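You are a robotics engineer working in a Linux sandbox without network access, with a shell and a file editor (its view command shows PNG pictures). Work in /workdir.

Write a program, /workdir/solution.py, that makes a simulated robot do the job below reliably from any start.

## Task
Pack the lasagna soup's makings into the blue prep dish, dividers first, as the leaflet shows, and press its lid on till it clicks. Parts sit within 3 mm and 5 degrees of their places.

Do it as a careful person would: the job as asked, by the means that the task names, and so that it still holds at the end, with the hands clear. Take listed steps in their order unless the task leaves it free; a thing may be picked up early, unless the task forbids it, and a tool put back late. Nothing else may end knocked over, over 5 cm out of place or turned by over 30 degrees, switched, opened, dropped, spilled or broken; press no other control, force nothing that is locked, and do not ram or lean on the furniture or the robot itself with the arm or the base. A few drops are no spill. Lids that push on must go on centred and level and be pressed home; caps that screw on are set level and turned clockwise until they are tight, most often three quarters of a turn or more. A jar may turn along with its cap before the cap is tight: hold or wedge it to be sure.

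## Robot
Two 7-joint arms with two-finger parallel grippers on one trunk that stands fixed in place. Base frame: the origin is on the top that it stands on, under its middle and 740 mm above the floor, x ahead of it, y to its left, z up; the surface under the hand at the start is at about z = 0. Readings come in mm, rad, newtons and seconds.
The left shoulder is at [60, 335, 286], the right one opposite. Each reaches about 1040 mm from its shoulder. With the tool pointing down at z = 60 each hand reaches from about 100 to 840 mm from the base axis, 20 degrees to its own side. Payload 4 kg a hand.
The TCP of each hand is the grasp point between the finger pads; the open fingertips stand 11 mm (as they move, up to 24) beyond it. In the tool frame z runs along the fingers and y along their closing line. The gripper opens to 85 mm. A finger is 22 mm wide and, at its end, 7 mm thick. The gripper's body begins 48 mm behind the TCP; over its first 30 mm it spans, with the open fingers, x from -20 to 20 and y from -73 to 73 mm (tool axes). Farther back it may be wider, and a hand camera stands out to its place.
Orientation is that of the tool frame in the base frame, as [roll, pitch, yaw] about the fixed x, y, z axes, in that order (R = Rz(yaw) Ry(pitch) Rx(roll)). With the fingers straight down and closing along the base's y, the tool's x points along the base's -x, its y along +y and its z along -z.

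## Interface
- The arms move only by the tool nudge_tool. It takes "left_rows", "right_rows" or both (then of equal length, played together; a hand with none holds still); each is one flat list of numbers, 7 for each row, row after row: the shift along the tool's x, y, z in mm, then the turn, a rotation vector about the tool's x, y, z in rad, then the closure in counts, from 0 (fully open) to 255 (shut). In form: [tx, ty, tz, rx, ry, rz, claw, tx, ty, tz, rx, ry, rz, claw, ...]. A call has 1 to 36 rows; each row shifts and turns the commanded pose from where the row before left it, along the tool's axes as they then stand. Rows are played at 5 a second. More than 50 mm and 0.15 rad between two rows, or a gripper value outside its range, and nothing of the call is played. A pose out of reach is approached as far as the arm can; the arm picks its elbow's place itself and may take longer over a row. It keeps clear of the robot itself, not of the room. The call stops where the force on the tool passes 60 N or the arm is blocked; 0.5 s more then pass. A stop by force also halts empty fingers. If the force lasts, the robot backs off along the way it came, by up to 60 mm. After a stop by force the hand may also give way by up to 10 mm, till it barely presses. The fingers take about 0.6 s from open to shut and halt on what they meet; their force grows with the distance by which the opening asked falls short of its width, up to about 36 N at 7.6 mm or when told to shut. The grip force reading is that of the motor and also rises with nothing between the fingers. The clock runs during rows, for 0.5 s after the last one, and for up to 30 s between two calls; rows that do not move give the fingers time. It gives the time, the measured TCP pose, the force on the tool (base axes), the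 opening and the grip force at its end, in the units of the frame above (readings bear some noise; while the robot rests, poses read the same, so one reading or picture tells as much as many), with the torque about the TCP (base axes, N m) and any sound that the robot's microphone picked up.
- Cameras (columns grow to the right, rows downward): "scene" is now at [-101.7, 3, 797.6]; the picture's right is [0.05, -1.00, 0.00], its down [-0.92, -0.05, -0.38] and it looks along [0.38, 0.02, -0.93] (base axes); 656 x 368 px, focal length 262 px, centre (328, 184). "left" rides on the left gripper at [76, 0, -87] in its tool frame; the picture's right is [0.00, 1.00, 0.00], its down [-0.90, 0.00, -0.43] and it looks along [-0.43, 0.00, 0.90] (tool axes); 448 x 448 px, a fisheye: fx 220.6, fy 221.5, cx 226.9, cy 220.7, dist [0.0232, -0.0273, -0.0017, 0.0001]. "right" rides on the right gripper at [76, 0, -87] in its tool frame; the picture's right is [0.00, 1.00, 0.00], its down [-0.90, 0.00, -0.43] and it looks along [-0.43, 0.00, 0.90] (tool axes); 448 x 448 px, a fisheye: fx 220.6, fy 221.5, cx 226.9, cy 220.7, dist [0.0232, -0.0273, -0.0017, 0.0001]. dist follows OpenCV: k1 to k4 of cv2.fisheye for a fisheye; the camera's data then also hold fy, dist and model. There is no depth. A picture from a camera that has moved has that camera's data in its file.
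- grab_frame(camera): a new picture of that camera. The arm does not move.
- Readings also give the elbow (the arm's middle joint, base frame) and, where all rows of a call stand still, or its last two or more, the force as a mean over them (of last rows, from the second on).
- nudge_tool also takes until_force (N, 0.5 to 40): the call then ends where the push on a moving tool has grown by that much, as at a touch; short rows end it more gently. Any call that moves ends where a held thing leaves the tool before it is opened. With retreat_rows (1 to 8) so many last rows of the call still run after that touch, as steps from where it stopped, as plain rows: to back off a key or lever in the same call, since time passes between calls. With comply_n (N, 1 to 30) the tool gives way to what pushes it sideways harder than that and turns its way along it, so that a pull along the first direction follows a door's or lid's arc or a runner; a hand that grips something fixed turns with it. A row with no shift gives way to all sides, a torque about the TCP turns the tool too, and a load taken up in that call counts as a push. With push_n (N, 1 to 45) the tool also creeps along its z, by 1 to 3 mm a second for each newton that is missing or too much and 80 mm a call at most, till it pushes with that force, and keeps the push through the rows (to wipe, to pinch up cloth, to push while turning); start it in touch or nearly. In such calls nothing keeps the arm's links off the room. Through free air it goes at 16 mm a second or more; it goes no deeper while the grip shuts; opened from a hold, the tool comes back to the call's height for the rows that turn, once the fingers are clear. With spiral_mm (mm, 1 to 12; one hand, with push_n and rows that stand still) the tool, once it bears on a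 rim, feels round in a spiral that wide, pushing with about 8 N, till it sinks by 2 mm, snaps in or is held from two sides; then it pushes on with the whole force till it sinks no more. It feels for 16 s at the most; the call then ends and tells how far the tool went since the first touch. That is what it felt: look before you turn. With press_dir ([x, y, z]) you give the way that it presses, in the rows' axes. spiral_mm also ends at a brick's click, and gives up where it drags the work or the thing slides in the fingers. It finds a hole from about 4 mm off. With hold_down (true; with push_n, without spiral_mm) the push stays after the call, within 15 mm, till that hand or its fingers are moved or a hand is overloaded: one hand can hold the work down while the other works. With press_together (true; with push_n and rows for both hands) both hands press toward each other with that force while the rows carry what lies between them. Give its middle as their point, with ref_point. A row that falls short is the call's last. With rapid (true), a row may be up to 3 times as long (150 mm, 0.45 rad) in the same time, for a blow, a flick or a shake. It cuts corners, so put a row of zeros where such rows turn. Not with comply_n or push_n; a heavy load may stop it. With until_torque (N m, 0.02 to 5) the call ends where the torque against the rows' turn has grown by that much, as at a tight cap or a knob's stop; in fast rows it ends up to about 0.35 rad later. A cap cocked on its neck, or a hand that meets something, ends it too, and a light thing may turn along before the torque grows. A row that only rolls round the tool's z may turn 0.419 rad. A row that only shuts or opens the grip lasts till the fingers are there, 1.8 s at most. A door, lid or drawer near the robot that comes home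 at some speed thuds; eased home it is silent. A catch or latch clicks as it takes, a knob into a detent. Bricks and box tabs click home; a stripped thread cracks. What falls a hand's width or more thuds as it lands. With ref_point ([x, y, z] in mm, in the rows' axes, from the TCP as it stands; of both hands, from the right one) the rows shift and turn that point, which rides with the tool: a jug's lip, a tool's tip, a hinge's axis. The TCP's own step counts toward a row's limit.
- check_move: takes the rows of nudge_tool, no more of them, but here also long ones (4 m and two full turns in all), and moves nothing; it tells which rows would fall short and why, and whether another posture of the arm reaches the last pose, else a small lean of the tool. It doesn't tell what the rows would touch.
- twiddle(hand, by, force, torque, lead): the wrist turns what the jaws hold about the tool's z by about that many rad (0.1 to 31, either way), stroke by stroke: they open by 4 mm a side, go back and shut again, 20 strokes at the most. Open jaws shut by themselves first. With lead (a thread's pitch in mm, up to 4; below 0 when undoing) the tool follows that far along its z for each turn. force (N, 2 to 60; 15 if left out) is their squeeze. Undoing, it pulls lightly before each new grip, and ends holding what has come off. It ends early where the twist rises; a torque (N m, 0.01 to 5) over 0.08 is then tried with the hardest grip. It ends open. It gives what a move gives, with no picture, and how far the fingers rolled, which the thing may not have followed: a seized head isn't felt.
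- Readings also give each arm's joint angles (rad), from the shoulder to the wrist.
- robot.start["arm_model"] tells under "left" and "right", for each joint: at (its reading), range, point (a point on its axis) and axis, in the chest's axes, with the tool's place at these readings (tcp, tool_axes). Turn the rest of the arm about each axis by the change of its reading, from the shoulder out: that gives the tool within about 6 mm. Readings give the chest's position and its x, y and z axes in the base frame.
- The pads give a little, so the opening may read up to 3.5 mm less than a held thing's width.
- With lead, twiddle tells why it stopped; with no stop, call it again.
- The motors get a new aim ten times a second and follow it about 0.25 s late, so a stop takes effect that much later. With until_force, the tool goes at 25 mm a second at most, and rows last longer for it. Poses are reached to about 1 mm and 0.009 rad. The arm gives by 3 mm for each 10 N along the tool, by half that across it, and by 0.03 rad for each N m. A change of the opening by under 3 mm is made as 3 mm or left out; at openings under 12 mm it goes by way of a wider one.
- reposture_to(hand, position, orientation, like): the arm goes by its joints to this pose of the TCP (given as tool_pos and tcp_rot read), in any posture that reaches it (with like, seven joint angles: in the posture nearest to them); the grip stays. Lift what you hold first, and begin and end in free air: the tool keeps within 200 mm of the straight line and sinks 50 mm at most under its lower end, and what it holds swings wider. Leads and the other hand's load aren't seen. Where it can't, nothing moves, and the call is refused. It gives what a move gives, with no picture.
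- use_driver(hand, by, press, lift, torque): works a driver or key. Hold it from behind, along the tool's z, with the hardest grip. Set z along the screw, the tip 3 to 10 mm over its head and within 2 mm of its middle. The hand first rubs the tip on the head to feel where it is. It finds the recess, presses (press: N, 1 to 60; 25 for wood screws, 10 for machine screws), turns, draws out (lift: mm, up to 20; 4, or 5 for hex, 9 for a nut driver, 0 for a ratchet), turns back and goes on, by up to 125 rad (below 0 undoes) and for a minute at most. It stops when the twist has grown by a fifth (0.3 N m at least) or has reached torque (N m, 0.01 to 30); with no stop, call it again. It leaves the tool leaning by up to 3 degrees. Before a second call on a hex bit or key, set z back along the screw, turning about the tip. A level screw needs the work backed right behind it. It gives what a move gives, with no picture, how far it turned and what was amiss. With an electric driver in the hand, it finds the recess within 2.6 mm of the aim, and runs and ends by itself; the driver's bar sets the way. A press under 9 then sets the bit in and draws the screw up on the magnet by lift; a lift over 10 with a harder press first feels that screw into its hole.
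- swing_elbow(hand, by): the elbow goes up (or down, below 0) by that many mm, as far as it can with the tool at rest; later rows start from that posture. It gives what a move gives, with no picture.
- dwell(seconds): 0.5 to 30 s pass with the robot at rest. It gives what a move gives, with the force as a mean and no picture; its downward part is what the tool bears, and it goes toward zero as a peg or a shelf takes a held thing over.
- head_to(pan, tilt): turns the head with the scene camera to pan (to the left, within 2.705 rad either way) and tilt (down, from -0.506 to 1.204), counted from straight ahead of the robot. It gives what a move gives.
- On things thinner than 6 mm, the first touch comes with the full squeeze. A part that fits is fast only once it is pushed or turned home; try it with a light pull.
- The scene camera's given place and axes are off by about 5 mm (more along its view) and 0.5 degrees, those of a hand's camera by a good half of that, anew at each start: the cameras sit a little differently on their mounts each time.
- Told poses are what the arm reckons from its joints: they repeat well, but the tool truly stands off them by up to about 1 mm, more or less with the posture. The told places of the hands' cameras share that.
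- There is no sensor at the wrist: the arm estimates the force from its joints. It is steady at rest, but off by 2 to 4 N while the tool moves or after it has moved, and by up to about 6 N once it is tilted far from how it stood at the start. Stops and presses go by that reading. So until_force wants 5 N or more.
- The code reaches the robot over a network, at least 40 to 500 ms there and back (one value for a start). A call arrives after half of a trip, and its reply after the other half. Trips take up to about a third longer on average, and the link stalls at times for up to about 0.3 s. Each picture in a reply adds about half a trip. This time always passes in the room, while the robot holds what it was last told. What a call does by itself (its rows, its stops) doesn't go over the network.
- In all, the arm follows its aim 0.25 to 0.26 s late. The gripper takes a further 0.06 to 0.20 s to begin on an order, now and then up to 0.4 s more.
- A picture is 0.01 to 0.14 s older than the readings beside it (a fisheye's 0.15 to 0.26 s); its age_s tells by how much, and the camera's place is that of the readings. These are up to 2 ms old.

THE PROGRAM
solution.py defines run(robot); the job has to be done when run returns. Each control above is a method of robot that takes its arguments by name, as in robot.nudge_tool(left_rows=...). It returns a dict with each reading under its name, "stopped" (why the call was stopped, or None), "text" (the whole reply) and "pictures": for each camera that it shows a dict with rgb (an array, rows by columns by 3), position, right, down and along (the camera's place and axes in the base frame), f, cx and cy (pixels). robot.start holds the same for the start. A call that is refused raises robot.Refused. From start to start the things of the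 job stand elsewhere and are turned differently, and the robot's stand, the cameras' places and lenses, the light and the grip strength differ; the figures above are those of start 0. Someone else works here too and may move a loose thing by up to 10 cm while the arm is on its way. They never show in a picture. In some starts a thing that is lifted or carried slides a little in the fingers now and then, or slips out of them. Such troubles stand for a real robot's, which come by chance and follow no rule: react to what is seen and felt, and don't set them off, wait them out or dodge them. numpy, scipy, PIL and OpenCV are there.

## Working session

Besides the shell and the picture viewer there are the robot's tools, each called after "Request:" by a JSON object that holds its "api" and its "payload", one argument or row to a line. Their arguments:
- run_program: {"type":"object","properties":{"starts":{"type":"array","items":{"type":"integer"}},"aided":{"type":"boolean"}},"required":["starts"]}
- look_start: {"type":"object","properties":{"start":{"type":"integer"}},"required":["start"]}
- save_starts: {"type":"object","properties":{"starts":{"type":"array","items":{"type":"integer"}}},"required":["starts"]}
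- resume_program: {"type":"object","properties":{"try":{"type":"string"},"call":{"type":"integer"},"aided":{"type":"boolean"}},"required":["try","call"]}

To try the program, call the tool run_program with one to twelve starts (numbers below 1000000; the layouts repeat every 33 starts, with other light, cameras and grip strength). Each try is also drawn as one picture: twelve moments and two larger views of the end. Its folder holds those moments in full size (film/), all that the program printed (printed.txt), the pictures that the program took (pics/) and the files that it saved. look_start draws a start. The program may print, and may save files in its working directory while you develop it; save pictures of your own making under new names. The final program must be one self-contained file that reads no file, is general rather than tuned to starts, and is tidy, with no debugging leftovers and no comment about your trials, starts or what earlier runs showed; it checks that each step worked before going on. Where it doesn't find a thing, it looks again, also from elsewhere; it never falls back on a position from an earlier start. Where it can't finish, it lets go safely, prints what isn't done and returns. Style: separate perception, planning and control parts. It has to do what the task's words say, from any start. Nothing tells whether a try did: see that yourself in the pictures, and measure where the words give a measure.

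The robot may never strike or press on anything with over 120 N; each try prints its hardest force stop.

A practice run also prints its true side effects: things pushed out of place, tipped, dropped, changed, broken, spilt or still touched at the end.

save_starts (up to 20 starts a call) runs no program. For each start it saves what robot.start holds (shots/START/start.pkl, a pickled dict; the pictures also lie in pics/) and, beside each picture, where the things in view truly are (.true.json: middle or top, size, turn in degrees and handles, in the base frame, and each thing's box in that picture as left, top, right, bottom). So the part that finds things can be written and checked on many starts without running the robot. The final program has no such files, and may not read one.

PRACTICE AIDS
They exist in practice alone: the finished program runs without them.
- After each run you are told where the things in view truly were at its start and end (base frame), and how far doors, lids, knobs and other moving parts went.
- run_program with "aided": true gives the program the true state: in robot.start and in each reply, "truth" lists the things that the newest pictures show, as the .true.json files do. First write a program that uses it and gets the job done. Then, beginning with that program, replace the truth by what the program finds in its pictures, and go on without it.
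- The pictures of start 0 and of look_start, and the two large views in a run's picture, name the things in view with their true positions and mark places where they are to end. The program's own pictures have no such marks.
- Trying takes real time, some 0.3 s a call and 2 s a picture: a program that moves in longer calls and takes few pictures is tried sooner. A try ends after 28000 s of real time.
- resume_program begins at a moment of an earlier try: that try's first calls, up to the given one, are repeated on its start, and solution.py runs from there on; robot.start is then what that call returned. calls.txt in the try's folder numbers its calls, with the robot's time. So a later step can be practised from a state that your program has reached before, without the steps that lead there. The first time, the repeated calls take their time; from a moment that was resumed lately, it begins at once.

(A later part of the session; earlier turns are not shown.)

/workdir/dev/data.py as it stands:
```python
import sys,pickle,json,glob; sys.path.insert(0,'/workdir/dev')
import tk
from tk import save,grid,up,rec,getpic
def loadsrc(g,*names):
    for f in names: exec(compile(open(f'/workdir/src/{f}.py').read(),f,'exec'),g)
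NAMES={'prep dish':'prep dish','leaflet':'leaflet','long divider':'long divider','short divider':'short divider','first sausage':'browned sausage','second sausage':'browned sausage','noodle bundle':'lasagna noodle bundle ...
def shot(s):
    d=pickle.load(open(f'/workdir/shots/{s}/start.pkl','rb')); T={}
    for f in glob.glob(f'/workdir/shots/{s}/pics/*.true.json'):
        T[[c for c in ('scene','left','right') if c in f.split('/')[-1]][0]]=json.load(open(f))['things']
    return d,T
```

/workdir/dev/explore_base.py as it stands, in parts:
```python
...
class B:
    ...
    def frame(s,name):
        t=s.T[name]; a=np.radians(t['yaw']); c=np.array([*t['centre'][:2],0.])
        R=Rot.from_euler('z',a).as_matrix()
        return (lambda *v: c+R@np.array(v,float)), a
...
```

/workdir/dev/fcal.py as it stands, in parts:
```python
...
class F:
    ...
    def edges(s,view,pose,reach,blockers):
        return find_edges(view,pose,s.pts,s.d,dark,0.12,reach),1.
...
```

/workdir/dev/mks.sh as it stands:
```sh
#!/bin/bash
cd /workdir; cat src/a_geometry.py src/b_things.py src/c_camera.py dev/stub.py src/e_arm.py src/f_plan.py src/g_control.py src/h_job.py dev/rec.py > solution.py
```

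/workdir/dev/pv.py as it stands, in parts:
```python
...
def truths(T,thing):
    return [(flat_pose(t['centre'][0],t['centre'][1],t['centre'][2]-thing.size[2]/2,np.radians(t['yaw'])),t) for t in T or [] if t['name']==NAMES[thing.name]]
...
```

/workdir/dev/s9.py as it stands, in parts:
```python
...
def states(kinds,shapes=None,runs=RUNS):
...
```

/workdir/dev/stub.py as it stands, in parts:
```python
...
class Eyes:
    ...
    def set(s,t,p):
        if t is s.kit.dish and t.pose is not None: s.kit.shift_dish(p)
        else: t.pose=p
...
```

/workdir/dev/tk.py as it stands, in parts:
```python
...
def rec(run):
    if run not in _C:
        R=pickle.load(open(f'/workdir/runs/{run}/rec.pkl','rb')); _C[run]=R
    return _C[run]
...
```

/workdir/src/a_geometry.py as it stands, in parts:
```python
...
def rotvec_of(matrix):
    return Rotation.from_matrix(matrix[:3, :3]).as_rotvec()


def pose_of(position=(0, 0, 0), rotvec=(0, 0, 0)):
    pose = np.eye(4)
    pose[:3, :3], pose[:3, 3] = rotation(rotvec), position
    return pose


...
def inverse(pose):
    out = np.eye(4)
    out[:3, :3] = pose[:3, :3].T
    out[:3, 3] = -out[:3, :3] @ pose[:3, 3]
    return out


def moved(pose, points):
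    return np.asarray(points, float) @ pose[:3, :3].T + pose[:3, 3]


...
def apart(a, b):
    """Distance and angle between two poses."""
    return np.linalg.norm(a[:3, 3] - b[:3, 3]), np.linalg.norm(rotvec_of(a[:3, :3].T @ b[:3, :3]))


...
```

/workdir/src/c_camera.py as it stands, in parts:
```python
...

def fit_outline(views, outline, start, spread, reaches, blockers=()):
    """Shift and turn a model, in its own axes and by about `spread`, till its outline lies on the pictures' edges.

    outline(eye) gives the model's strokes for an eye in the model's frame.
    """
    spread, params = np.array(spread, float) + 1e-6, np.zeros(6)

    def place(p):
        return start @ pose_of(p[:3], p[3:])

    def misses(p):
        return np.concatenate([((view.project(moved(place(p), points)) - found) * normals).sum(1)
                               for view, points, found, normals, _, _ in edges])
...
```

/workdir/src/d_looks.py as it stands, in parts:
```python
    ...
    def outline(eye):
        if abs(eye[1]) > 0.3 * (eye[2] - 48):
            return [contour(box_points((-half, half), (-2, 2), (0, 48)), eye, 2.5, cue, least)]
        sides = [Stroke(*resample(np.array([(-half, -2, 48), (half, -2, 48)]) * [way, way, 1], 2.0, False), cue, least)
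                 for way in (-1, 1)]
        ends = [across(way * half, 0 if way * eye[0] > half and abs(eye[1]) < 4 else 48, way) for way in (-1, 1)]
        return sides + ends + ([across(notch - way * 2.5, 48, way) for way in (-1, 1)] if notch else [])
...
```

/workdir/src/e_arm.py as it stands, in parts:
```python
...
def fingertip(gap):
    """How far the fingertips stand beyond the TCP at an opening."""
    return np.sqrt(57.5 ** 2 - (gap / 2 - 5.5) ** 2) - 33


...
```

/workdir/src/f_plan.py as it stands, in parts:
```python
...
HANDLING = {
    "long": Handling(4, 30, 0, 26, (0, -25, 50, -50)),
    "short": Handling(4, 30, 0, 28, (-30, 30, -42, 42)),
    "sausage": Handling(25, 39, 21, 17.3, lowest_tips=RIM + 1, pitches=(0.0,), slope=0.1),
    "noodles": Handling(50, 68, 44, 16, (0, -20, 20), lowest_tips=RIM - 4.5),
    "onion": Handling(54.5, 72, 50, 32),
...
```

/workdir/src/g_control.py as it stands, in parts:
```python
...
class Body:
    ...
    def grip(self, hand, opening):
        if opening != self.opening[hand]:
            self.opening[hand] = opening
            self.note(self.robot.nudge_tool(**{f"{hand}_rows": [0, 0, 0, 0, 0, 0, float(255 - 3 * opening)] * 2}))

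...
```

```bash
cd /workdir; cat dev/rec.py dev/pv.py dev/s1.py dev/s9.py dev/trace.py; ls runs | tail -20
```

```text
# ---------------- development recorder
import pickle,time,traceback
np.set_printoptions(precision=2,suppress=True,linewidth=170)
NAMES={'prep dish':'prep dish','leaflet':'leaflet','long divider':'long divider','short divider':'short divider','first sausage':'browned sausage','second sausage':'browned sausage','noodle bundle':'lasagna noodle bundle','onion tub':'onion tub','spinach tub':'spinach tub','lid':'dish lid'}
class Rec:
    def __init__(s,robot): s._r=robot; s.start=robot.start; s.Refused=robot.Refused; s.calls=[]; s.events=[]; s.truth=robot.start.get('truth',[]); s.pics=[]; s.all={}; s.job=None
    def __getattr__(s,n):
        f=getattr(s._r,n)
        def g(**kw):
            try: r=f(**kw)
            except s.Refused as e: print('   refused',n,str(e)[:100]); s.calls.append((n,kw,{'refused':str(e)})); raise
            if 'truth' in r: s.truth=r['truth']
            s.calls.append((n,kw,{k:v for k,v in r.items() if k not in('pictures','text')}))
            if r.get('heard'): print('   heard',r['heard'],'call',len(s.calls))
            for k in r:
                if 'out of reach' in k or 'fall short' in k: print('  ',k,str(r[k])[:160])
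            if n=='grab_frame':
                p=dict(r['pictures'][kw['camera']]); p['png']=cv2.imencode('.png',p.pop('rgb'))[1]
                J=s.job
                s.pics.append(dict(camera=kw['camera'],pic=p,truth=r.get('truth'),call=len(s.calls),readings={k:v for k,v in J.body.readings.items() if k not in('pictures','text','truth','arm_model')},
                    kit={t.name:(None if t.pose is None else t.pose.copy(),t.packed) for t in J.kit.things},load=None if J.load is None else (J.load.part.name,J.load.hand,J.load.grip.copy())))
            return r
        return g
    def dump(s):
        pickle.dump(dict(start=s.start,calls=s.calls,pics=s.pics,events=s.events),open('rec.pkl','wb'))
def true_poses(truth,thing):
    return [(flat_pose(t['centre'][0],t['centre'][1],t['centre'][2]-thing.size[2]/2,np.radians(t['yaw'])),t) for t in truth or [] if t['name']==NAMES[thing.name]]
_run=run
_init=Job.__init__
def run(robot):
    global REC
    REC=Rec(robot)
    def init(self,r): REC.job=self; _init(self,r)
    Job.__init__=init
    t0=time.process_time()
    try: _run(REC)
    except Exception: traceback.print_exc(); print(traceback.format_exc()[-900:])
    finally:
        print('cpu',round(time.process_time()-t0),'pics',len(REC.pics)); REC.dump()
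from data import *
import time
loadsrc(globals(),'a_geometry','b_things','c_camera','d_looks','e_arm')
np.set_printoptions(precision=2,suppress=True,linewidth=200)
a=0.445; M0=np.eye(4); M0[:3,:3]=np.column_stack([[0,1,0],[-np.cos(a),0,-np.sin(a)],[-np.sin(a),0,np.cos(a)]]); M0[:3,3]=[76.3,0,-87.3]
RUNS=['018_start0','018_start8']+[f'024_start{s}' for s in range(100,106)]
def toolof(r,h): return pose_of(r[h+'_tool_pos'],Rotation.from_euler('xyz',r[h+'_tcp_rot']).as_rotvec())
def armsof(st):
    chest=pose_of(st['chest position'],rotvec_of(np.array(st['chest axes']).T)); return {h:Arm(st['arm_model'][h],chest) for h in HANDS}
def parts(arms,r,cam):
    out=list(TRUNK[:1])+([] if cam=='scene' else TRUNK[1:])
    for h in HANDS:
        t,j,_=arms[h].forward(np.array(r[h+'_joint angles'])); out+=[arms[h].pedestal]
        if h==cam: out+=[s.at(toolof(r,h)) for s in gripper_solids(r[h+'_finger_gap'])]
        else: out+=[Rod(*l) for l in links(j[0])]+[Rod(j[0,6],t[0,:3,3],50)]
    return out
def truths(T,thing):
    return [(flat_pose(t['centre'][0],t['centre'][1],t['centre'][2]-thing.size[2]/2,np.radians(t['yaw'])),t) for t in T or [] if t['name']==NAMES[thing.name]]
loadsrc(globals(),'d_eyes')
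_M={}
def mounts(run):
    R=rec(run)
    if run not in _M: _M[run]={h:measure_mount(R['start']['pictures'][h],R['start'][h+'_finger_gap']) for h in HANDS},armsof(R['start'])
    return _M[run]
def getview(run,i):
    R=rec(run); p=R['pics'][i]; h=p['camera']; r=p['readings']; mo,arms=mounts(run)
    if h=='scene': return View(getpic(p),None,parts(arms,r,h))
    T=toolof(r,h); return View(getpic(p),T@mo[h],parts(arms,r,h),T)
def overlay(v,outline,pose,bl=(),f=4,reach=2,crop=True,gain=1.):
    im=up(255*(v.rgb*gain/255).clip(0,1)**.8,f).clip(0,255).astype(np.uint8).copy(); U=[]
    for st in outline(moved(inverse(pose),v.eye)):
        ok=v.sees(moved(pose,st.points),bl)
        if not ok.any(): continue
        st=kept(st,ok); fo,n,w=find_edges(v,pose,st,reach); uv=v.project(moved(pose,st.points)); U.append(uv)
        for a,b,k in zip(uv,fo,w):
            cv2.circle(im,tuple(np.int32((a+.5)*f-.5)),1,(255,0,0),-1)
            if k>0: cv2.circle(im,tuple(np.int32((b+.5)*f-.5)),1,(0,255,0),-1)
    if crop and U:
        U=np.vstack(U); lo=np.maximum((U.min(0)-8)*f,0).astype(int); hi=((U.max(0)+8)*f).astype(int); im=im[lo[1]:hi[1],lo[0]:hi[0]]
    return im
def loadbodies(run,i,kit):
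    p=rec(run)['pics'][i]
    if not p['load']: return []
    t=[t for t in kit.things if t.name==p['load'][0]][0]; return t.bodies(toolof(p['readings'],p['load'][1])@inverse(p['load'][2]))
from pv import *
def job():
    for s in range(33):
        d,T=shot(s); yield f's{s}',View(d['pictures']['scene'],None,parts(armsof(d),d,'scene')),T['scene']
    for run in RUNS:
        R=rec(run); p=R['pics'][0]; yield run,View(getpic(p),None,parts(armsof(R['start']),p['readings'],'scene')),p['truth']
for name,v,T in job():
    kit=Kit(); hidden=np.zeros_like(v.usable); out=[]; t0=time.time()
    for t in kit.things:
        per=FULL_TURN if t.shape in('long','short') else t.period
        step=8 if t.shape=='leaflet' else 4
        n=max(1,int(per*max(t.size)/2/step/1.6))
        turns=[flat_pose(0,0,t.rest,a) for a in np.arange(n)*per/n]
        c=scan(v,PATTERNS[t.shape],turns,TABLE,step,hidden)
        tr=truths(T,t)
        def err(p): return min([np.linalg.norm((p-q)[:2,3]) for q,_ in tr] or [999])
        good=[x for x in c if err(x[1])<25]; bad=[x for x in c if err(x[1])>=60]
        seen=max([v.sees(moved(q,PATTERNS[t.shape][0][1])).mean() for q,_ in tr] or [0])
        out.append(f"{t.shape[:4]} {int(good[0][0]*100) if good else 0:2d}/{int(bad[0][0]*100) if bad else 0:2d}{'*' if err(c[0][1])>=25 and seen>.6 else ' '}v{int(seen*9.9)} e{min(err(good[0][1]),99) if good else 0:2.0f}")
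        if good and t.shape not in('holder',): t.pose=good[0][1]; hidden|=v.covered(t.bodies(),1)
    print(name[-5:],'|'.join(out),round(time.time()-t0,1))
from pv import *
class B:
    def __init__(s,run): R=rec(run); s.arms=armsof(R['start']); s.readings=R['start']
    def tool(s,h): return toolof(s.readings,h)
    def posture(s,h): return np.array(s.readings[h+'_joint angles'])
    def gap(s,h): return s.readings[h+'_finger_gap']
from types import SimpleNamespace as NS
def states(kinds,shapes=None,runs=RUNS):
    for run in runs:
        R=rec(run); b=B(run); kit=Kit(); eyes=Eyes(b,kit,R['start']['pictures']); by={t.name:t for t in kit.things}; done=set()
        for e in R['events']:
            t=by[e['name']]
            if e['kind'] not in kinds or (shapes and t.shape not in shapes) or (e['pic'],t.name) in done: continue
            done.add((e['pic'],t.name)); p=R['pics'][e['pic']]; b.readings=p['readings']
            for n,(pose,packed) in p['kit'].items(): by[n].pose,by[n].packed=pose,packed
            load=p['load'] and NS(part=by[p['load'][0]],hand=p['load'][1],grip=p['load'][2])
            yield run,e,p,eyes,kit,t,eyes.view(p['camera'],getpic(p)),load
if __name__=='__main__':
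    E={}
    for run,e,p,eyes,kit,t,v,load in states(['follow'],sys.argv[1:]):
        tr=truths(p['truth'],t)
        if not tr: continue
        t0=time.time(); c=eyes.candidates(t,v,around(e['guess'],130),load); dt=time.time()-t0
        def err(q): return min(np.linalg.norm((q-x)[:2,3]) for x,_ in tr)
        good=[x for x in c if err(x[1])<10]; bad=[x for x in c if err(x[1])>35]
        if not good: print('MISS',run,e['pic'],t.name,[(round(s,2),round(err(q))) for s,q in c]); continue
        f=eyes.fit(t,v,good[0][1],eyes.blockers(t,v,load))
        if err(f.pose)>2.5 or f.support<.6: print('off',run,e['pic'],t.name,round(err(good[0][1]),1),round(err(f.pose),1),round(f.support,2),round(f.seen,2))
        fb=eyes.fit(t,v,bad[0][1],eyes.blockers(t,v,load)) if bad else None
        E.setdefault(t.shape+('+'+load.part.shape if load else ''),[]).append([good[0][0],bad[0][0] if bad else 0,err(good[0][1]),err(f.pose),f.support,f.seen,fb.support if fb else 0,dt])
    for k,a in E.items(): a=np.array(a); print(k,len(a),'min',a.min(0),'max',a.max(0))
import pickle,sys,numpy as np
from scipy.spatial.transform import Rotation as Rot
np.set_printoptions(precision=1,suppress=True,linewidth=200)
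R=pickle.load(open(f'/workdir/runs/{sys.argv[1]}/rec.pkl','rb')); name=sys.argv[2]; a,b=int(sys.argv[3]),int(sys.argv[4])
h='left'
for i,(n,kw,r) in enumerate(R['calls']):
    if 'left_rows' in kw or kw.get('hand')=='left': h='left'
    if 'right_rows' in kw or kw.get('hand')=='right': h='right'
    if a<=i+1<=b and h+'_tool_pos' in r:
        Rm=Rot.from_euler('xyz',r[h+'_tcp_rot']).as_matrix(); p=np.array(r[h+'_tool_pos'])
        s=[(t['centre'],'rel',(Rm.T@(t['centre']-p)).round(1).tolist(),t['yaw'],t.get('tilt')) for t in r.get('truth',[]) if name in t['name']]
        print(i+1,n[:5],r['time_s'],h[0],p,'lean',round(np.degrees(np.arccos(-Rm[2,2]))),'gap',r[h+'_finger_gap'],r[h+'_gripper_force'],'F',r[h+'_contact_force'],(r.get('stopped') or '')[:70],r.get('heard',''),*s[:2])
016_start17
017_start0
018_start0
018_start8
019_start0
020_start0
021_start0
022_start132
022_start33
022_start66
022_start99
023_start66
023_start8
023_start99
024_start100
024_start101
024_start102
024_start103
024_start104
024_start105
```

View /workdir/start0/pics/000_scene.png

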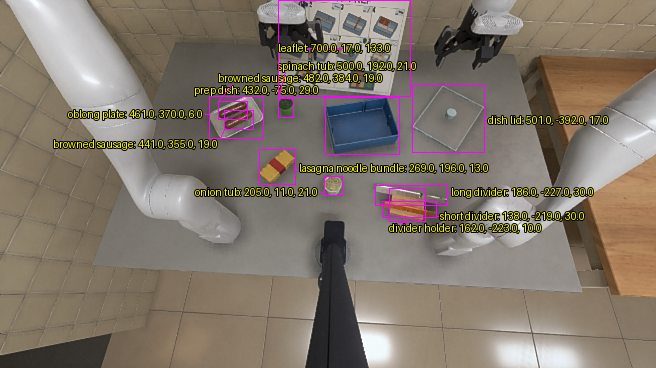

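```bash
cd /workdir/dev; cat data.py | head -40; sed -i "s/^NAMES={/NAMES={'divider holder':'divider holder',/" data.py rec.py; grep -n "^NAMES" data.py rec.py | cut -c1-120; timeout 560 python s1.py 2>&1 | cut -c1-230
```

```text
import sys,pickle,json,glob; sys.path.insert(0,'/workdir/dev')
import tk
from tk import save,grid,up,rec,getpic
def loadsrc(g,*names):
    for f in names: exec(compile(open(f'/workdir/src/{f}.py').read(),f,'exec'),g)
NAMES={'prep dish':'prep dish','leaflet':'leaflet','long divider':'long divider','short divider':'short divider','first sausage':'browned sausage','second sausage':'browned sausage','noodle bundle':'lasagna noodle bundle','onion tub':'onion tub','spinach tub':'spinach tub','lid':'dish lid','divider holder':'divider holder'}
def shot(s):
    d=pickle.load(open(f'/workdir/shots/{s}/start.pkl','rb')); T={}
    for f in glob.glob(f'/workdir/shots/{s}/pics/*.true.json'):
        T[[c for c in ('scene','left','right') if c in f.split('/')[-1]][0]]=json.load(open(f))['things']
    return d,T
data.py:6:NAMES={'divider holder':'divider holder','prep dish':'prep dish','leaflet':'leaflet','long divider':'long divi
rec.py:5:NAMES={'divider holder':'divider holder','prep dish':'prep dish','leaflet':'leaflet','long divider':'long divid
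s0 leaf 79/59 v7 e10|dish 71/ 0 v9 e 9|hold 87/44 v9 e 5|long 66/ 0 v9 e11|shor 77/41 v9 e 2|saus 87/ 0 v9 e 3|saus 83/36 v9 e 2|nood 96/34 v9 e 5|onio 92/39 v9 e 4|spin 85/17 v9 e 6|lid 61/24 v9 e11 1.5
s1 leaf 88/64 v9 e21|dish 69/ 0 v9 e 3|hold 89/53 v9 e14|long 83/45 v9 e 7|shor 81/52 v9 e11|saus 91/61 v9 e10|saus 88/61 v9 e10|nood 95/35 v9 e 7|onio 81/41 v9 e11|spin 83/16 v9 e 7|lid 73/25 v9 e 7 1.4
s2 leaf 71/60 v7 e 8|dish 83/ 0 v9 e 2|hold 97/54 v9 e 6|long 69/ 0 v9 e 1|shor 75/53 v9 e 6|saus 87/78 v9 e 6|saus 82/78 v9 e 7|nood 70/33 v4 e13|onio 89/40 v9 e 5|spin 81/14 v9 e 7|lid 61/19 v9 e 7 1.4
s3 leaf 78/59 v7 e 6|dish 74/ 0 v9 e10|hold 93/50 v9 e10|long 76/47 v9 e15|shor 77/54 v9 e10|saus 83/60 v9 e14|saus 83/60 v9 e15|nood 81/35 v9 e15|onio 72/35 v9 e11|spin 92/17 v9 e 8|lid 53/29 v9 e14 1.4
s4 leaf 67/55 v6 e18|dish 81/ 0 v9 e 7|hold 99/51 v9 e 7|long 64/47 v9 e 3|shor 80/47 v9 e 7|saus 92/71 v9 e 7|saus 90/71 v9 e11|nood 26/26 v0 e21|onio 94/35 v9 e 4|spin 88/17 v9 e11|lid 72/24 v9 e 7 1.4
s5 leaf 89/65 v8 e20|dish 75/ 0 v9 e18|hold 94/44 v9 e16|long 75/52 v9 e11|shor 81/41 v9 e13|saus 91/ 0 v9 e22|saus 88/31 v9 e24|nood 95/35 v9 e20|onio 94/40 v9 e16|spin 98/17 v9 e15|lid 54/22 v9 e13 1.4
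s6 leaf 81/63 v6 e13|dish 77/ 0 v9 e 6|hold 98/51 v9 e 3|long 58/46 v9 e 5|shor 76/46 v9 e 6|saus 93/56 v9 e12|saus 92/56 v9 e 9|nood 94/35 v9 e 8|onio 83/50 v9 e11|spin 92/14 v9 e 7|lid 50/20 v9 e 4 1.4
s7 leaf 72/58 v6 e10|dish 77/ 0 v9 e 4|hold 93/42 v9 e 6|long 58/44 v9 e11|shor 77/34 v9 e 2|saus 93/51 v9 e 5|saus 90/51 v9 e 6|nood 93/35 v9 e 4|onio 84/38 v9 e 7|spin 95/16 v9 e 3|lid 55/30 v9 e 4 1.5
s8 leaf 92/68 v9 e10|dish 77/ 0 v9 e14|hold 89/50 v9 e 9|long 65/46 v9 e13|shor 82/47 v9 e 9|saus 92/68 v9 e14|saus 90/68 v9 e14|nood 98/37 v9 e13|onio 90/43 v9 e14|spin 87/18 v9 e13|lid 48/22 v9 e10 1.4
s9 leaf 91/63 v8 e17|dish 78/ 0 v9 e 8|hold 98/52 v9 e 9|long 87/42 v9 e 9|shor 84/48 v9 e11|saus 91/54 v9 e12|saus 89/54 v9 e14|nood 90/39 v9 e 9|onio 82/45 v9 e10|spin 83/15 v9 e11|lid 72/21 v8 e 8 1.5
s10 leaf 62/56 v9 e 5|dish 66/41*v8 e 6|hold 95/35 v9 e 6|long 88/49 v9 e 9|shor 80/36 v9 e10|saus 62/67*v9 e10|saus  0/67*v9 e 0|nood 81/40 v9 e 3|onio 79/44 v9 e 8|spin 85/15 v9 e 4|lid 82/25 v9 e 7 1.5
s11 leaf 89/66 v9 e22|dish 77/ 0 v9 e 9|hold 81/48 v9 e 6|long 50/39 v9 e11|shor 73/45 v8 e 4|saus 93/71 v9 e12|saus 93/71 v9 e14|nood 98/36 v9 e 9|onio 85/38 v9 e 6|spin 86/15 v9 e 9|lid 64/18 v9 e12 1.5
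s12 leaf 85/67 v8 e10|dish 82/ 0 v9 e 7|hold 89/54 v9 e 7|long 52/51 v9 e12|shor 72/51 v9 e 8|saus 93/61 v9 e 5|saus 87/61 v9 e 5|nood 33/22 v2 e25|onio 89/36 v9 e 4|spin 89/15 v9 e 9|lid 50/22 v9 e 9 1.4
s13 leaf 90/64 v9 e13|dish 77/ 0 v9 e11|hold 94/49 v9 e 8|long 54/45 v9 e 8|shor 78/45 v9 e 8|saus 84/63 v9 e12|saus 83/63 v9 e10|nood 94/35 v9 e 8|onio 89/38 v9 e11|spin 85/15 v9 e10|lid 56/31 v9 e11 1.4
s14 leaf 92/63 v9 e 7|dish 67/ 0 v9 e22|hold 97/50 v9 e 4|long 58/48 v9 e 5|shor 80/46 v9 e 4|saus 92/81 v9 e 5|saus 92/81 v9 e 4|nood 74/36 v6 e 4|onio 87/44 v9 e 2|spin 92/16 v9 e 2|lid 74/26 v9 e 7 1.5
s15 leaf 93/62 v9 e 7|dish 77/ 0 v9 e 1|hold 87/49 v9 e 2|long 75/51 v9 e 3|shor 75/45 v9 e 7|saus 92/66 v9 e 4|saus 89/66 v9 e 4|nood 62/33 v4 e12|onio 92/36 v9 e 3|spin 94/16 v9 e 4|lid 60/21 v9 e 6 1.4
s16 leaf 83/62 v7 e 5|dish 75/ 0 v9 e 4|hold 95/36 v9 e 3|long 75/50 v9 e 1|shor 76/38 v9 e 8|saus 91/68 v9 e 4|saus 88/68 v9 e 3|nood 96/35 v9 e 4|onio 92/40 v9 e 4|spin 86/17 v9 e 7|lid 76/27 v9 e 1 1.5
s17 leaf 91/59 v9 e13|dish 75/ 0 v9 e10|hold 93/51 v9 e 9|long 62/43 v9 e15|shor 76/56 v9 e 8|saus 83/81 v9 e 8|saus 84/81 v9 e 6|nood 87/34 v9 e 7|onio 90/39 v9 e10|spin 91/16 v9 e 8|lid 37/19 v7 e15 1.4
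s18 leaf 81/59 v6 e17|dish 67/ 0 v9 e15|hold 98/48 v9 e10|long 70/42 v9 e12|shor 78/48 v9 e 8|saus 92/53 v9 e18|saus 84/53 v9 e18|nood 95/35 v9 e14|onio 86/40 v9 e19|spin 84/15 v9 e15|lid 50/19 v9 e10 1.6
s19 leaf 77/61 v7 e 9|dish 74/ 0 v9 e13|hold 85/48 v7 e11|long 66/45 v9 e11|shor 70/46 v7 e 7|saus 84/74 v9 e 9|saus 83/74 v9 e 7|nood 98/35 v9 e 6|onio 81/42 v9 e 4|spin 86/15 v9 e 4|lid 75/40 v9 e15 1.5
s20 leaf 91/63 v8 e11|dish 72/ 0 v9 e 8|hold 96/51 v9 e11|long 61/47 v9 e 6|shor 78/51 v9 e 7|saus 88/54 v9 e10|saus 85/54 v9 e 7|nood 93/34 v9 e 4|onio 84/42 v9 e 8|spin 93/14 v9 e 9|lid 47/20 v5 e 7 1.5
s21 leaf 91/63 v9 e12|dish 64/ 0 v9 e 7|hold 88/48 v9 e 8|long 55/45 v9 e12|shor 77/47 v9 e 7|saus 85/57 v9 e18|saus 82/57 v9 e14|nood 88/35 v9 e 8|onio 87/42 v9 e13|spin 86/16 v9 e 9|lid 64/24 v9 e11 1.4
s22 leaf 78/64 v6 e 6|dish 74/ 0 v9 e 3|hold 93/52 v9 e11|long 70/45 v9 e 6|shor 77/52 v9 e10|saus 89/75 v9 e 2|saus 88/75 v9 e 0|nood  0/25 v0 e 0|onio 89/40 v9 e 1|spin 66/16 v7 e 2|lid 71/20 v9 e 6 1.4
s23 leaf 81/61 v6 e 1|dish 69/ 0 v9 e11|hold 100/39 v9 e 3|long 81/45 v9 e 9|shor 76/31 v9 e 5|saus 93/54 v9 e11|saus 87/54 v9 e12|nood 34/25 v1 e12|onio 85/34 v9 e 7|spin 92/14 v9 e 5|lid 63/22 v9 e 6 1.4
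s24 leaf 73/59 v5 e11|dish 74/ 0 v9 e12|hold 96/51 v9 e14|long 83/48 v9 e10|shor 79/51 v9 e15|saus 91/50 v9 e21|saus 86/50 v9 e21|nood 91/41 v9 e16|onio 88/37 v9 e18|spin 83/17 v9 e16|lid 65/25 v8 e15 1.5
s25 leaf 92/66 v9 e 1|dish 77/ 0 v9 e 4|hold 78/38 v7 e 9|long 47/43 v7 e 7|shor 70/34 v7 e12|saus 90/57 v9 e 6|saus 88/57 v9 e 7|nood 95/34 v9 e 4|onio 89/45 v9 e 1|spin 97/16 v9 e 4|lid 48/22 v8 e 4 1.5
s26 leaf 81/61 v7 e17|dish 82/ 0 v9 e 7|hold 92/43 v9 e 8|long 66/48 v9 e10|shor 76/47 v9 e 9|saus 89/77 v9 e12|saus 85/77 v9 e10|nood  0/24 v0 e 0|onio 82/42 v9 e11|spin 89/14 v9 e12|lid 55/19 v9 e 4 1.4
s27 leaf 91/63 v9 e13|dish 77/ 0 v9 e 6|hold 94/54 v9 e 5|long 54/31 v9 e13|shor 76/51 v9 e 4|saus 91/66 v9 e 5|saus 89/66 v9 e 7|nood 94/36 v9 e 2|onio 72/36 v9 e 3|spin 86/16 v9 e 8|lid 63/33 v9 e11 1.5
s28 leaf 89/64 v8 e11|dish 82/43 v9 e 7|hold 90/55 v9 e 8|long 68/52 v9 e 4|shor 75/51 v9 e 7|saus 90/47 v9 e 7|saus 88/47 v9 e 8|nood 55/35 v6 e 6|onio 83/41 v9 e 4|spin 89/15 v9 e10|lid 68/23 v9 e 7 1.6
s29 leaf 82/67 v8 e25|dish 80/ 0 v9 e13|hold 96/44 v9 e10|long 78/39 v9 e 7|shor 78/37 v9 e13|saus 87/54 v9 e14|saus 82/54 v9 e14|nood 90/37 v9 e15|onio 77/38 v9 e13|spin 85/14 v9 e18|lid 57/19 v9 e17 1.4
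s30 leaf 88/60 v9 e16|dish 66/ 0 v9 e19|hold 99/47 v9 e12|long 67/ 0 v9 e17|shor 76/42 v9 e 7|saus 95/60 v9 e21|saus 92/60 v9 e21|nood 98/35 v9 e17|onio 94/27 v9 e17|spin 96/18 v9 e11|lid 77/25 v9 e15 1.5
s31 leaf 88/67 v8 e 5|dish 68/ 0 v9 e14|hold 84/49 v9 e15|long 47/42 v8 e11|shor 76/45 v9 e21|saus 89/68 v9 e12|saus 84/68 v9 e10|nood 98/35 v9 e 8|onio 91/40 v9 e 8|spin 85/17 v9 e 6|lid 60/23 v5 e13 1.4
s32 leaf 75/59 v7 e13|dish 84/ 0 v9 e 3|hold 88/52 v9 e 9|long 55/35 v9 e 2|shor 78/46 v9 e 4|saus 94/72 v9 e 4|saus 89/72 v9 e 4|nood 98/35 v9 e 5|onio 95/42 v9 e 2|spin 95/18 v9 e 7|lid 67/22 v9 e 5 1.4
tart0 leaf  0/94 v0 e 0|dish 74/ 0 v9 e 9|hold  0/87 v0 e 0|long 71/44 v9 e 9|shor 78/40 v9 e 5|saus 87/ 0 v9 e 4|saus 86/42 v9 e 2|nood 98/34 v9 e 8|onio 91/44 v9 e 4|spin 84/35 v9 e 6|lid 59/35 v9 e14 1.5
tart8 leaf  0/94 v0 e 0|dish 78/ 0 v9 e10|hold  0/89 v0 e 0|long 68/ 0 v9 e15|shor 88/49 v9 e12|saus 93/68 v9 e13|saus 87/68 v9 e13|nood 95/38 v9 e12|onio 95/45 v9 e14|spin 88/36 v9 e11|lid 47/37 v9 e 7 1.5
rt100 leaf  0/92 v0 e 0|dish 74/ 0 v9 e12|hold  0/77 v0 e 0|long 81/49 v9 e 5|shor 66/51 v9 e16|saus 93/39 v9 e 6|saus 91/39 v9 e 6|nood 93/35 v9 e 4|onio 89/49 v9 e 8|spin 83/40 v9 e10|lid 39/38 v9 e10 1.5
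rt101 leaf  0/92 v0 e 0|dish 80/ 0 v9 e12|hold  0/99 v0 e 0|long 63/52 v9 e 9|shor 78/52 v9 e11|saus 90/80 v9 e 7|saus 81/80 v9 e 5|nood 82/39 v7 e 6|onio 90/46 v9 e 6|spin 81/41 v9 e 8|lid 59/39 v9 e15 1.5
rt102 leaf  0/93 v0 e 0|dish 74/ 0 v9 e12|hold  0/91 v0 e 0|long 61/46 v9 e 4|shor 76/49 v9 e 6|saus 83/61 v9 e13|saus 78/61 v9 e14|nood 91/34 v9 e 5|onio 73/44 v9 e 7|spin 94/41 v9 e 8|lid 50/37 v9 e 9 1.5
rt103 leaf  0/93 v0 e 0|dish 82/ 0 v9 e 4|hold  0/97 v0 e 0|long 65/46 v9 e 3|shor 79/43 v9 e 4|saus 92/78 v9 e 5|saus 89/78 v9 e 6|nood 22/23 v0 e11|onio 95/48 v9 e 4|spin 89/36 v9 e 5|lid 72/39 v9 e 2 1.4
rt104 leaf  0/92 v0 e 0|dish 76/ 0 v9 e 4|hold  0/93 v0 e 0|long 73/49 v9 e16|shor 76/47 v9 e 8|saus 88/52 v9 e 7|saus 85/52 v9 e 8|nood 96/35 v9 e 8|onio 89/45 v9 e 6|spin 97/40 v9 e 6|lid 82/37 v9 e 7 1.5
rt105 leaf  0/94 v0 e 0|dish 77/ 0 v9 e 4|hold  0/91 v0 e 0|long 61/48 v9 e 4|shor 79/47 v9 e 2|saus 93/62 v9 e 4|saus 91/62 v9 e 8|nood 93/35 v9 e 5|onio 81/44 v9 e 5|spin 94/39 v9 e 6|lid 52/38 v9 e 1 1.4
```

```bash
cd /workdir; python - <<'E'
import re
s=open('src/c_camera.py').read()
s=s.replace('''def fit_outline(views, outline, start, spread, reaches, blockers=()):
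    """Shift and turn a model, in its own axes and by about `spread`, till its outline lies on the pictures' edges.

    outline(eye) gives the model's strokes for an eye in the model's frame.
    """''','''def fit_outline(views, outline, start, spread, reaches, blockers=(), pivot=np.zeros(3)):
    """Shift and turn a model, in its own axes and by about `spread`, till its outline lies on the pictures' edges.

    outline(eye) gives the model's strokes for an eye in the model's frame; the model turns about its point `pivot`.
    """''').replace("return start @ pose_of(p[:3], p[3:])\n\n    def misses","return start @ pose_of(pivot + p[:3], p[3:]) @ pose_of(-pivot)\n\n    def misses")
open('src/c_camera.py','w').write(s)
E
cd dev; cat > s11.py <<'E'
from s9 import *
for run,e,p,eyes,kit,t,v,load in states(['grip','measure_grip'],sys.argv[1:]):
    tr=truths(p['truth'],t)
    if not tr or not load: continue
    tool=v.tool; guess=tool@inverse(load.grip)
    q,T=min(tr,key=lambda x:np.linalg.norm((x[0]-guess)[:3,3]))
    print(run[-4:],e['pic'],t.shape,T.keys() if e['pic']==3 else '',T.get('tilt'),moved(inverse(guess),T['centre'])-[0,0,t.size[2]/2], load.grip[:3,3], load.grip[0,0].round(1))
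E
python -c "
from data import *
print(set(e['kind'] for e in rec('024_start100')['events']))"; python s11.py long short | cut -c1-200; grep -n "def measure_grip" -A22 stub.py
```

```text
{'in_dish', 'grip', 'follow', 'orient', 'measure', 'search'}
art0 5 long  0 [-0.04 -0.13 -0.61] [ 0.    0.   50.39] 1.0
art0 6 long  0 [-0.31 -0.37 -0.01] [ 0.    0.   50.39] 1.0
art0 10 short  0 [0.58 0.47 0.61] [42.    0.   52.39] -1.0
art0 11 short  0 [ 0.68  0.44 -0.09] [42.    0.   52.39] -1.0
art8 5 long  4 [ 0.59 -1.28 -4.68] [-25.     0.    50.39] 1.0
art8 6 long  4 [-0.06 -0.19  0.1 ] [-25.44   1.32  55.2 ] 1.0
art8 10 short  0 [-0.81 -0.5  -0.1 ] [55.77  0.   48.13] -0.8
art8 11 short  0 [-0.46 -0.41 -0.7 ] [55.77  0.   48.13] -0.8
t100 5 long  0 [-1.97 -0.41 -0.41] [ 0.    0.   50.39] -1.0
t100 6 long  0 [-0.11  0.17 -0.1 ] [ 2.03  0.36 50.8 ] -1.0
t100 12 short  0 [-0.94 -0.8   0.14] [-30.     0.    52.39] -1.0
t100 13 short  0 [ 0.33 -1.29  0.23] [-30.     0.    52.39] -1.0
t100 14 short  7 [ 0.83 -0.81  4.89] [-30.     0.    52.39] -1.0
t100 15 short  7 [-0.17 -0.47 -0.5 ] [-30.83   0.84  47.5 ] -1.0
t100 16 short  7 [0.08 0.05 0.5 ] [-30.66   1.31  48.  ] -1.0
t100 17 short  7 [ 0.2   0.25 -0.1 ] [-30.75   1.26  47.5 ] -1.0
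t101 5 long  0 [-0.26 -0.17  0.39] [ 0.    0.   50.39] 1.0
t101 6 long  0 [-0.16 -0.18 -0.01] [ 0.    0.   50.39] 1.0
t101 10 short  0 [-0.57 -0.1   0.48] [-30.     0.    52.39] -1.0
t101 11 short  0 [-0.58 -0.2   0.78] [-30.     0.    52.39] -1.0
t102 5 long  0 [ 0.1  -0.31 -0.41] [ 0.    0.   50.39] -1.0
t102 6 long  0 [-0.45  0.25  0.29] [ 0.    0.   50.39] -1.0
t102 10 short  0 [-0.   -0.08  0.74] [-30.     0.    52.39] -1.0
t102 11 short  0 [-0.58  0.19  0.94] [-30.     0.    52.39] -1.0
t103 5 long  0 [-1.02  0.51 -0.61] [ 0.    0.   50.39] -1.0
t103 6 long  0 [-0.89 -0.29 -0.11] [ 0.    0.   50.39] -1.0
t103 7 long  11 [-1.68 -0.15  0.7 ] [ 0.    0.   50.39] -1.0
t103 8 long  10 [-0.22 -0.21 -0.49] [ 1.6   0.06 49.7 ] -1.0
t103 9 long  10 [0.04 0.99 0.42] [ 1.59  0.46 50.2 ] -1.0
t103 10 long  9 [-0.37 -0.93  0.11] [ 1.21 -0.36 49.8 ] -1.0
t103 13 long  0 [ 0.52  0.72 -0.51] [ 0.    0.   50.39] -1.0
t103 14 long  0 [-0.16  0.2   0.19] [ 0.    0.   50.39] -1.0
t103 18 short  3 [-0.27 -0.52 -2.21] [-30.     0.    52.39] -1.0
t103 19 short  3 [ 0.09  0.2  -0.4 ] [-29.73   0.46  54.6 ] -1.0
t105 5 long  0 [ 1.16 -0.51 -3.61] [ 0.    0.   50.39] 1.0
t105 6 long  0 [-0.95  0.32 -0.3 ] [-1.1   0.56 54.  ] 1.0
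t105 7 long  12 [-1.95  0.39  1.  ] [-1.1   0.56 54.  ] 1.0
t105 8 long  12 [-0.33 -0.06  0.9 ] [ 0.67  0.25 53.  ] 1.0
t105 9 long  15 [-0.42 -0.08  0.19] [ 0.86  0.62 52.1 ] 1.0
t105 10 long  15 [-0.4 -0.3  0.3] [ 1.39  0.7  51.9 ] 1.0
t105 11 long  15 [-0.06  0.3  -0.8 ] [ 1.78  1.03 51.6 ] 1.0
t105 14 long  0 [ 0.55 -0.51 -5.31] [ 0.    0.   50.39] 1.0
t105 15 long  0 [ 0.05 -0.22 -0.2 ] [-0.49  0.53 55.7 ] 1.0
t105 19 short  1 [-0.06 -0.65  0.27] [-30.     0.    52.39] -1.0
t105 20 short  1 [ 0.62 -0.41  0.77] [-30.     0.    52.39] -1.0
41:    def measure_grip(s,part,view,grip):
42-        s.ev('grip',part,view,grip=grip); g=view.tool@inverse(grip); p,t=s.near(part,view,g)
43-        if p is None: print('   stub: held thing not in truth'); return grip
44-        p=part.nearest_alike(p,g); d=(inverse(g)@p)[:3,3]
45-        if np.linalg.norm(d)>1.8 or t['tilt']>1 or apart(p,g)[1]>.03: print('   SLID',part.name,d,'tilt',t['tilt'],'ang',round(np.degrees(apart(p,g)[1]),1),'call',len(REC.calls)); return inverse(p)@view.tool
46-        return grip
```

```bash
cd /workdir/dev; cat > s11.py <<'E'
from s9 import *
seen=set(); ims=[]
for run,e,p,eyes,kit,t,v,load in states(['grip'],sys.argv[1:]):
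    tr=truths(p['truth'],t)
    if not tr or not load: continue
    tool=v.tool
    key=(run,t.name)
    if key not in seen: seen.add(key); g0=load.grip
    guess=tool@inverse(g0); pivot=moved(g0,[0,0,fingertip(HANDLING[t.shape].width)-10]) if 0 else g0[:3,3]
    q,T=min(tr,key=lambda x:np.linalg.norm((x[0]-guess)[:3,3]))
    fits=[]; t0=time.time()
    for dz,dp in itertools.product((0,-4),(0,-.08,.08,-.2,.2)):
        st=guess@pose_of(pivot+Z*dz,Y*dp)@pose_of(-pivot)
        fits.append(fit_outline([v],OUTLINES[t.shape],st,(1.5,.4,3,0,.08,.005 if t.period else 0),(6,4,2,2),(),pivot))
    f=max(fits,key=lambda f:round(f.support,2)-.0*apart(f.pose,guess)[1]); d=inverse(guess)@f.pose
    print(run[-4:],e['pic'],t.shape,'true',T.get('tilt'),moved(inverse(guess),T['centre'])-[0,0,t.size[2]/2],'est',np.degrees(rotvec_of(d))[1].round(1),moved(d,[0,0,t.size[2]/2])-[0,0,t.size[2]/2],'sup',round(f.support,2),round(fits[0].support,2),'seen',round(f.seen,2),'spr',f.spread[[0,2]],np.degrees(f.spread[4]).round(1),g0[0,3].round(),g0[0,0].round(1))
E
python s11.py long short | cut -c1-200
```

```text
art0 5 long true 0 [-0.04 -0.13 -0.61] est 1.4 [-0.    0.06 -2.59] sup 0.99 0.99 seen 0.55 spr [0.51 1.71] 1.6 0.0 1.0
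art0 6 long true 0 [-0.31 -0.37 -0.01] est 1.5 [-0.04  0.07 -2.4 ] sup 1.0 1.0 seen 0.55 spr [0.52 1.72] 1.6 0.0 1.0
art0 10 short true 0 [0.58 0.47 0.61] est -0.0 [ 0.77 -0.13 -1.16] sup 1.0 1.0 seen 0.61 spr [1.02 0.41] 1.2 42.0 -1.0
art0 11 short true 0 [ 0.68  0.44 -0.09] est 0.2 [ 0.8  -0.13 -1.04] sup 1.0 1.0 seen 0.61 spr [1.02 0.41] 1.2 42.0 -1.0
art8 5 long true 4 [ 0.59 -1.28 -4.68] est 2.9 [-1.48  0.16 -4.66] sup 0.93 0.93 seen 0.65 spr [0.34 2.22] 1.1 -25.0 1.0
art8 6 long true 4 [ 0.53 -1.47 -4.58] est 3.2 [-1.5   0.17 -4.19] sup 0.94 0.93 seen 0.65 spr [0.19 2.24] 1.1 -25.0 1.0
art8 10 short true 0 [-0.81 -0.5  -0.1 ] est -0.9 [ 0.45 -0.05 -1.02] sup 1.0 1.0 seen 0.69 spr [1.44 2.63] 1.3 56.0 -0.8
art8 11 short true 0 [-0.46 -0.41 -0.7 ] est -0.8 [ 0.42 -0.07 -0.82] sup 1.0 1.0 seen 0.69 spr [1.44 2.63] 1.3 56.0 -0.8
t100 5 long true 0 [-1.97 -0.41 -0.41] est 0.2 [-0.67  0.11 -3.52] sup 0.92 0.91 seen 0.56 spr [0.86 0.24] 1.4 0.0 -1.0
t100 6 long true 0 [-2.08 -0.25 -0.51] est -1.4 [-0.04  0.06 -0.53] sup 0.93 0.93 seen 0.55 spr [0.91 0.24] 1.3 0.0 -1.0
t100 12 short true 0 [-0.94 -0.8   0.14] est -1.0 [ 0.91 -0.03 -0.31] sup 1.0 1.0 seen 0.34 spr [1.31 2.33] 1.8 -30.0 -1.0
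t100 13 short true 0 [ 0.33 -1.29  0.23] est -0.8 [ 0.85 -0.02 -0.22] sup 1.0 1.0 seen 0.34 spr [1.31 2.32] 1.8 -30.0 -1.0
t100 14 short true 7 [ 0.83 -0.81  4.89] est -3.9 [ 2.72 -0.    1.81] sup 1.0 1.0 seen 0.32 spr [1.34 2.4 ] 1.8 -30.0 -1.0
t100 15 short true 7 [ 0.66 -1.28  4.39] est -3.8 [2.6  0.01 2.14] sup 1.0 1.0 seen 0.33 spr [1.33 2.35] 1.8 -30.0 -1.0
t100 16 short true 7 [ 0.74 -1.23  4.89] est -3.9 [2.69 0.   1.93] sup 1.0 1.0 seen 0.33 spr [1.34 2.39] 1.8 -30.0 -1.0
t100 17 short true 7 [ 0.94 -0.98  4.79] est -3.8 [2.65 0.02 2.16] sup 1.0 1.0 seen 0.33 spr [1.34 2.36] 1.8 -30.0 -1.0
t101 5 long true 0 [-0.26 -0.17  0.39] est -4.9 [-1.23 -0.2   1.44] sup 0.56 0.5 seen 0.5 spr [0.67 2.4 ] 1.9 0.0 1.0
t101 6 long true 0 [-0.16 -0.18 -0.01] est -9.6 [ 5.92  0.18 -4.69] sup 0.57 0.52 seen 0.6 spr [1.02 1.62] 1.9 0.0 1.0
t101 10 short true 0 [-0.57 -0.1   0.48] est -0.5 [0.4  0.17 2.09] sup 1.0 1.0 seen 0.31 spr [1.29 2.39] 1.8 -30.0 -1.0
t101 11 short true 0 [-0.58 -0.2   0.78] est -0.5 [0.39 0.17 2.09] sup 1.0 1.0 seen 0.31 spr [1.29 2.39] 1.8 -30.0 -1.0
t102 5 long true 0 [ 0.1  -0.31 -0.41] est -0.8 [ 0.96 -0.03  0.78] sup 0.98 0.98 seen 0.52 spr [0.86 0.23] 1.3 0.0 -1.0
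t102 6 long true 0 [-0.45  0.25  0.29] est -0.8 [ 0.96 -0.04  0.78] sup 0.98 0.98 seen 0.52 spr [0.87 0.23] 1.3 0.0 -1.0
t102 10 short true 0 [-0.   -0.08  0.74] est -1.7 [ 0.75 -0.06  2.47] sup 1.0 1.0 seen 0.33 spr [1.32 2.29] 1.8 -30.0 -1.0
t102 11 short true 0 [-0.58  0.19  0.94] est -1.7 [ 0.75 -0.05  2.53] sup 1.0 1.0 seen 0.33 spr [1.32 2.29] 1.8 -30.0 -1.0
t103 5 long true 0 [-1.02  0.51 -0.61] est 2.0 [0.63 0.12 0.52] sup 0.91 0.91 seen 0.58 spr [0.64 0.33] 1.2 0.0 -1.0
t103 6 long true 0 [-0.89 -0.29 -0.11] est 2.2 [0.62 0.12 0.59] sup 0.92 0.92 seen 0.58 spr [0.62 0.33] 1.2 0.0 -1.0
t103 7 long true 11 [-1.68 -0.15  0.7 ] est 10.9 [-0.7   0.05  1.19] sup 0.9 0.9 seen 0.63 spr [0.28 0.42] 0.9 0.0 -1.0
t103 8 long true 10 [-1.9  -0.36  0.21] est 11.0 [-0.75  0.05  1.28] sup 0.9 0.9 seen 0.63 spr [0.28 0.42] 0.9 0.0 -1.0
t103 9 long true 10 [-1.86  0.63  0.64] est 11.3 [-0.75  0.06  1.13] sup 0.9 0.9 seen 0.64 spr [0.26 0.42] 0.9 0.0 -1.0
t103 10 long true 9 [-2.22 -0.3   0.74] est 11.7 [-0.83  0.05  1.34] sup 0.89 0.88 seen 0.64 spr [0.22 0.43] 0.8 0.0 -1.0
t103 13 long true 0 [ 0.52  0.72 -0.51] est 1.7 [1.25 0.12 0.82] sup 0.91 0.91 seen 0.57 spr [0.64 0.33] 1.2 0.0 -1.0
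t103 14 long true 0 [-0.16  0.2   0.19] est 4.1 [ 0.48  0.04 -1.65] sup 0.92 0.91 seen 0.6 spr [0.53 0.33] 1.2 0.0 -1.0
t103 18 short true 3 [-0.27 -0.52 -2.21] est -0.8 [1.08 0.03 0.31] sup 1.0 1.0 seen 0.37 spr [1.28 2.35] 1.9 -30.0 -1.0
t103 19 short true 3 [-0.17 -0.32 -2.61] est -0.8 [1.07 0.03 0.42] sup 1.0 1.0 seen 0.37 spr [1.28 2.34] 1.9 -30.0 -1.0
t105 5 long true 0 [ 1.16 -0.51 -3.61] est 3.2 [ 0.16  0.13 -4.12] sup 0.98 0.98 seen 0.56 spr [0.55 1.75] 1.5 0.0 1.0
t105 6 long true 0 [ 0.21 -0.19 -3.91] est 3.0 [ 0.15  0.12 -4.3 ] sup 0.97 0.97 seen 0.56 spr [0.55 1.76] 1.6 0.0 1.0
t105 7 long true 12 [-0.79 -0.12 -2.6 ] est 12.1 [-2.86  0.31 -0.64] sup 0.9 0.82 seen 0.54 spr [0.47 2.25] 1.6 0.0 1.0
t105 8 long true 12 [-1.11 -0.19 -1.7 ] est 12.0 [-2.88  0.32 -0.77] sup 0.91 0.83 seen 0.54 spr [0.47 2.24] 1.6 0.0 1.0
t105 9 long true 15 [-1.53 -0.27 -1.51] est 14.0 [-3.59  0.26 -1.11] sup 0.89 0.81 seen 0.54 spr [0.5  2.29] 1.6 0.0 1.0
t105 10 long true 15 [-1.93 -0.57 -1.21] est 14.2 [-3.56  0.28 -0.75] sup 0.92 0.84 seen 0.54 spr [0.5  2.26] 1.6 0.0 1.0
t105 11 long true 15 [-1.99 -0.26 -2.01] est 13.7 [-3.6   0.27 -1.71] sup 0.9 0.83 seen 0.54 spr [0.48 2.25] 1.6 0.0 1.0
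t105 14 long true 0 [ 0.55 -0.51 -5.31] est 4.5 [ 0.35  0.17 -4.23] sup 0.98 0.83 seen 0.56 spr [0.45 1.97] 1.6 0.0 1.0
t105 15 long true 0 [ 0.6  -0.73 -5.51] est 4.5 [ 0.36  0.19 -4.21] sup 0.98 0.83 seen 0.56 spr [0.45 1.96] 1.6 0.0 1.0
t105 19 short true 1 [-0.06 -0.65  0.27] est -2.3 [ 1.72 -0.22  3.01] sup 1.0 1.0 seen 0.33 spr [1.31 2.31] 1.8 -30.0 -1.0
t105 20 short true 1 [ 0.62 -0.41  0.77] est -2.2 [ 1.63 -0.23  3.15] sup 1.0 1.0 seen 0.32 spr [1.31 2.32] 1.8 -30.0 -1.0
```

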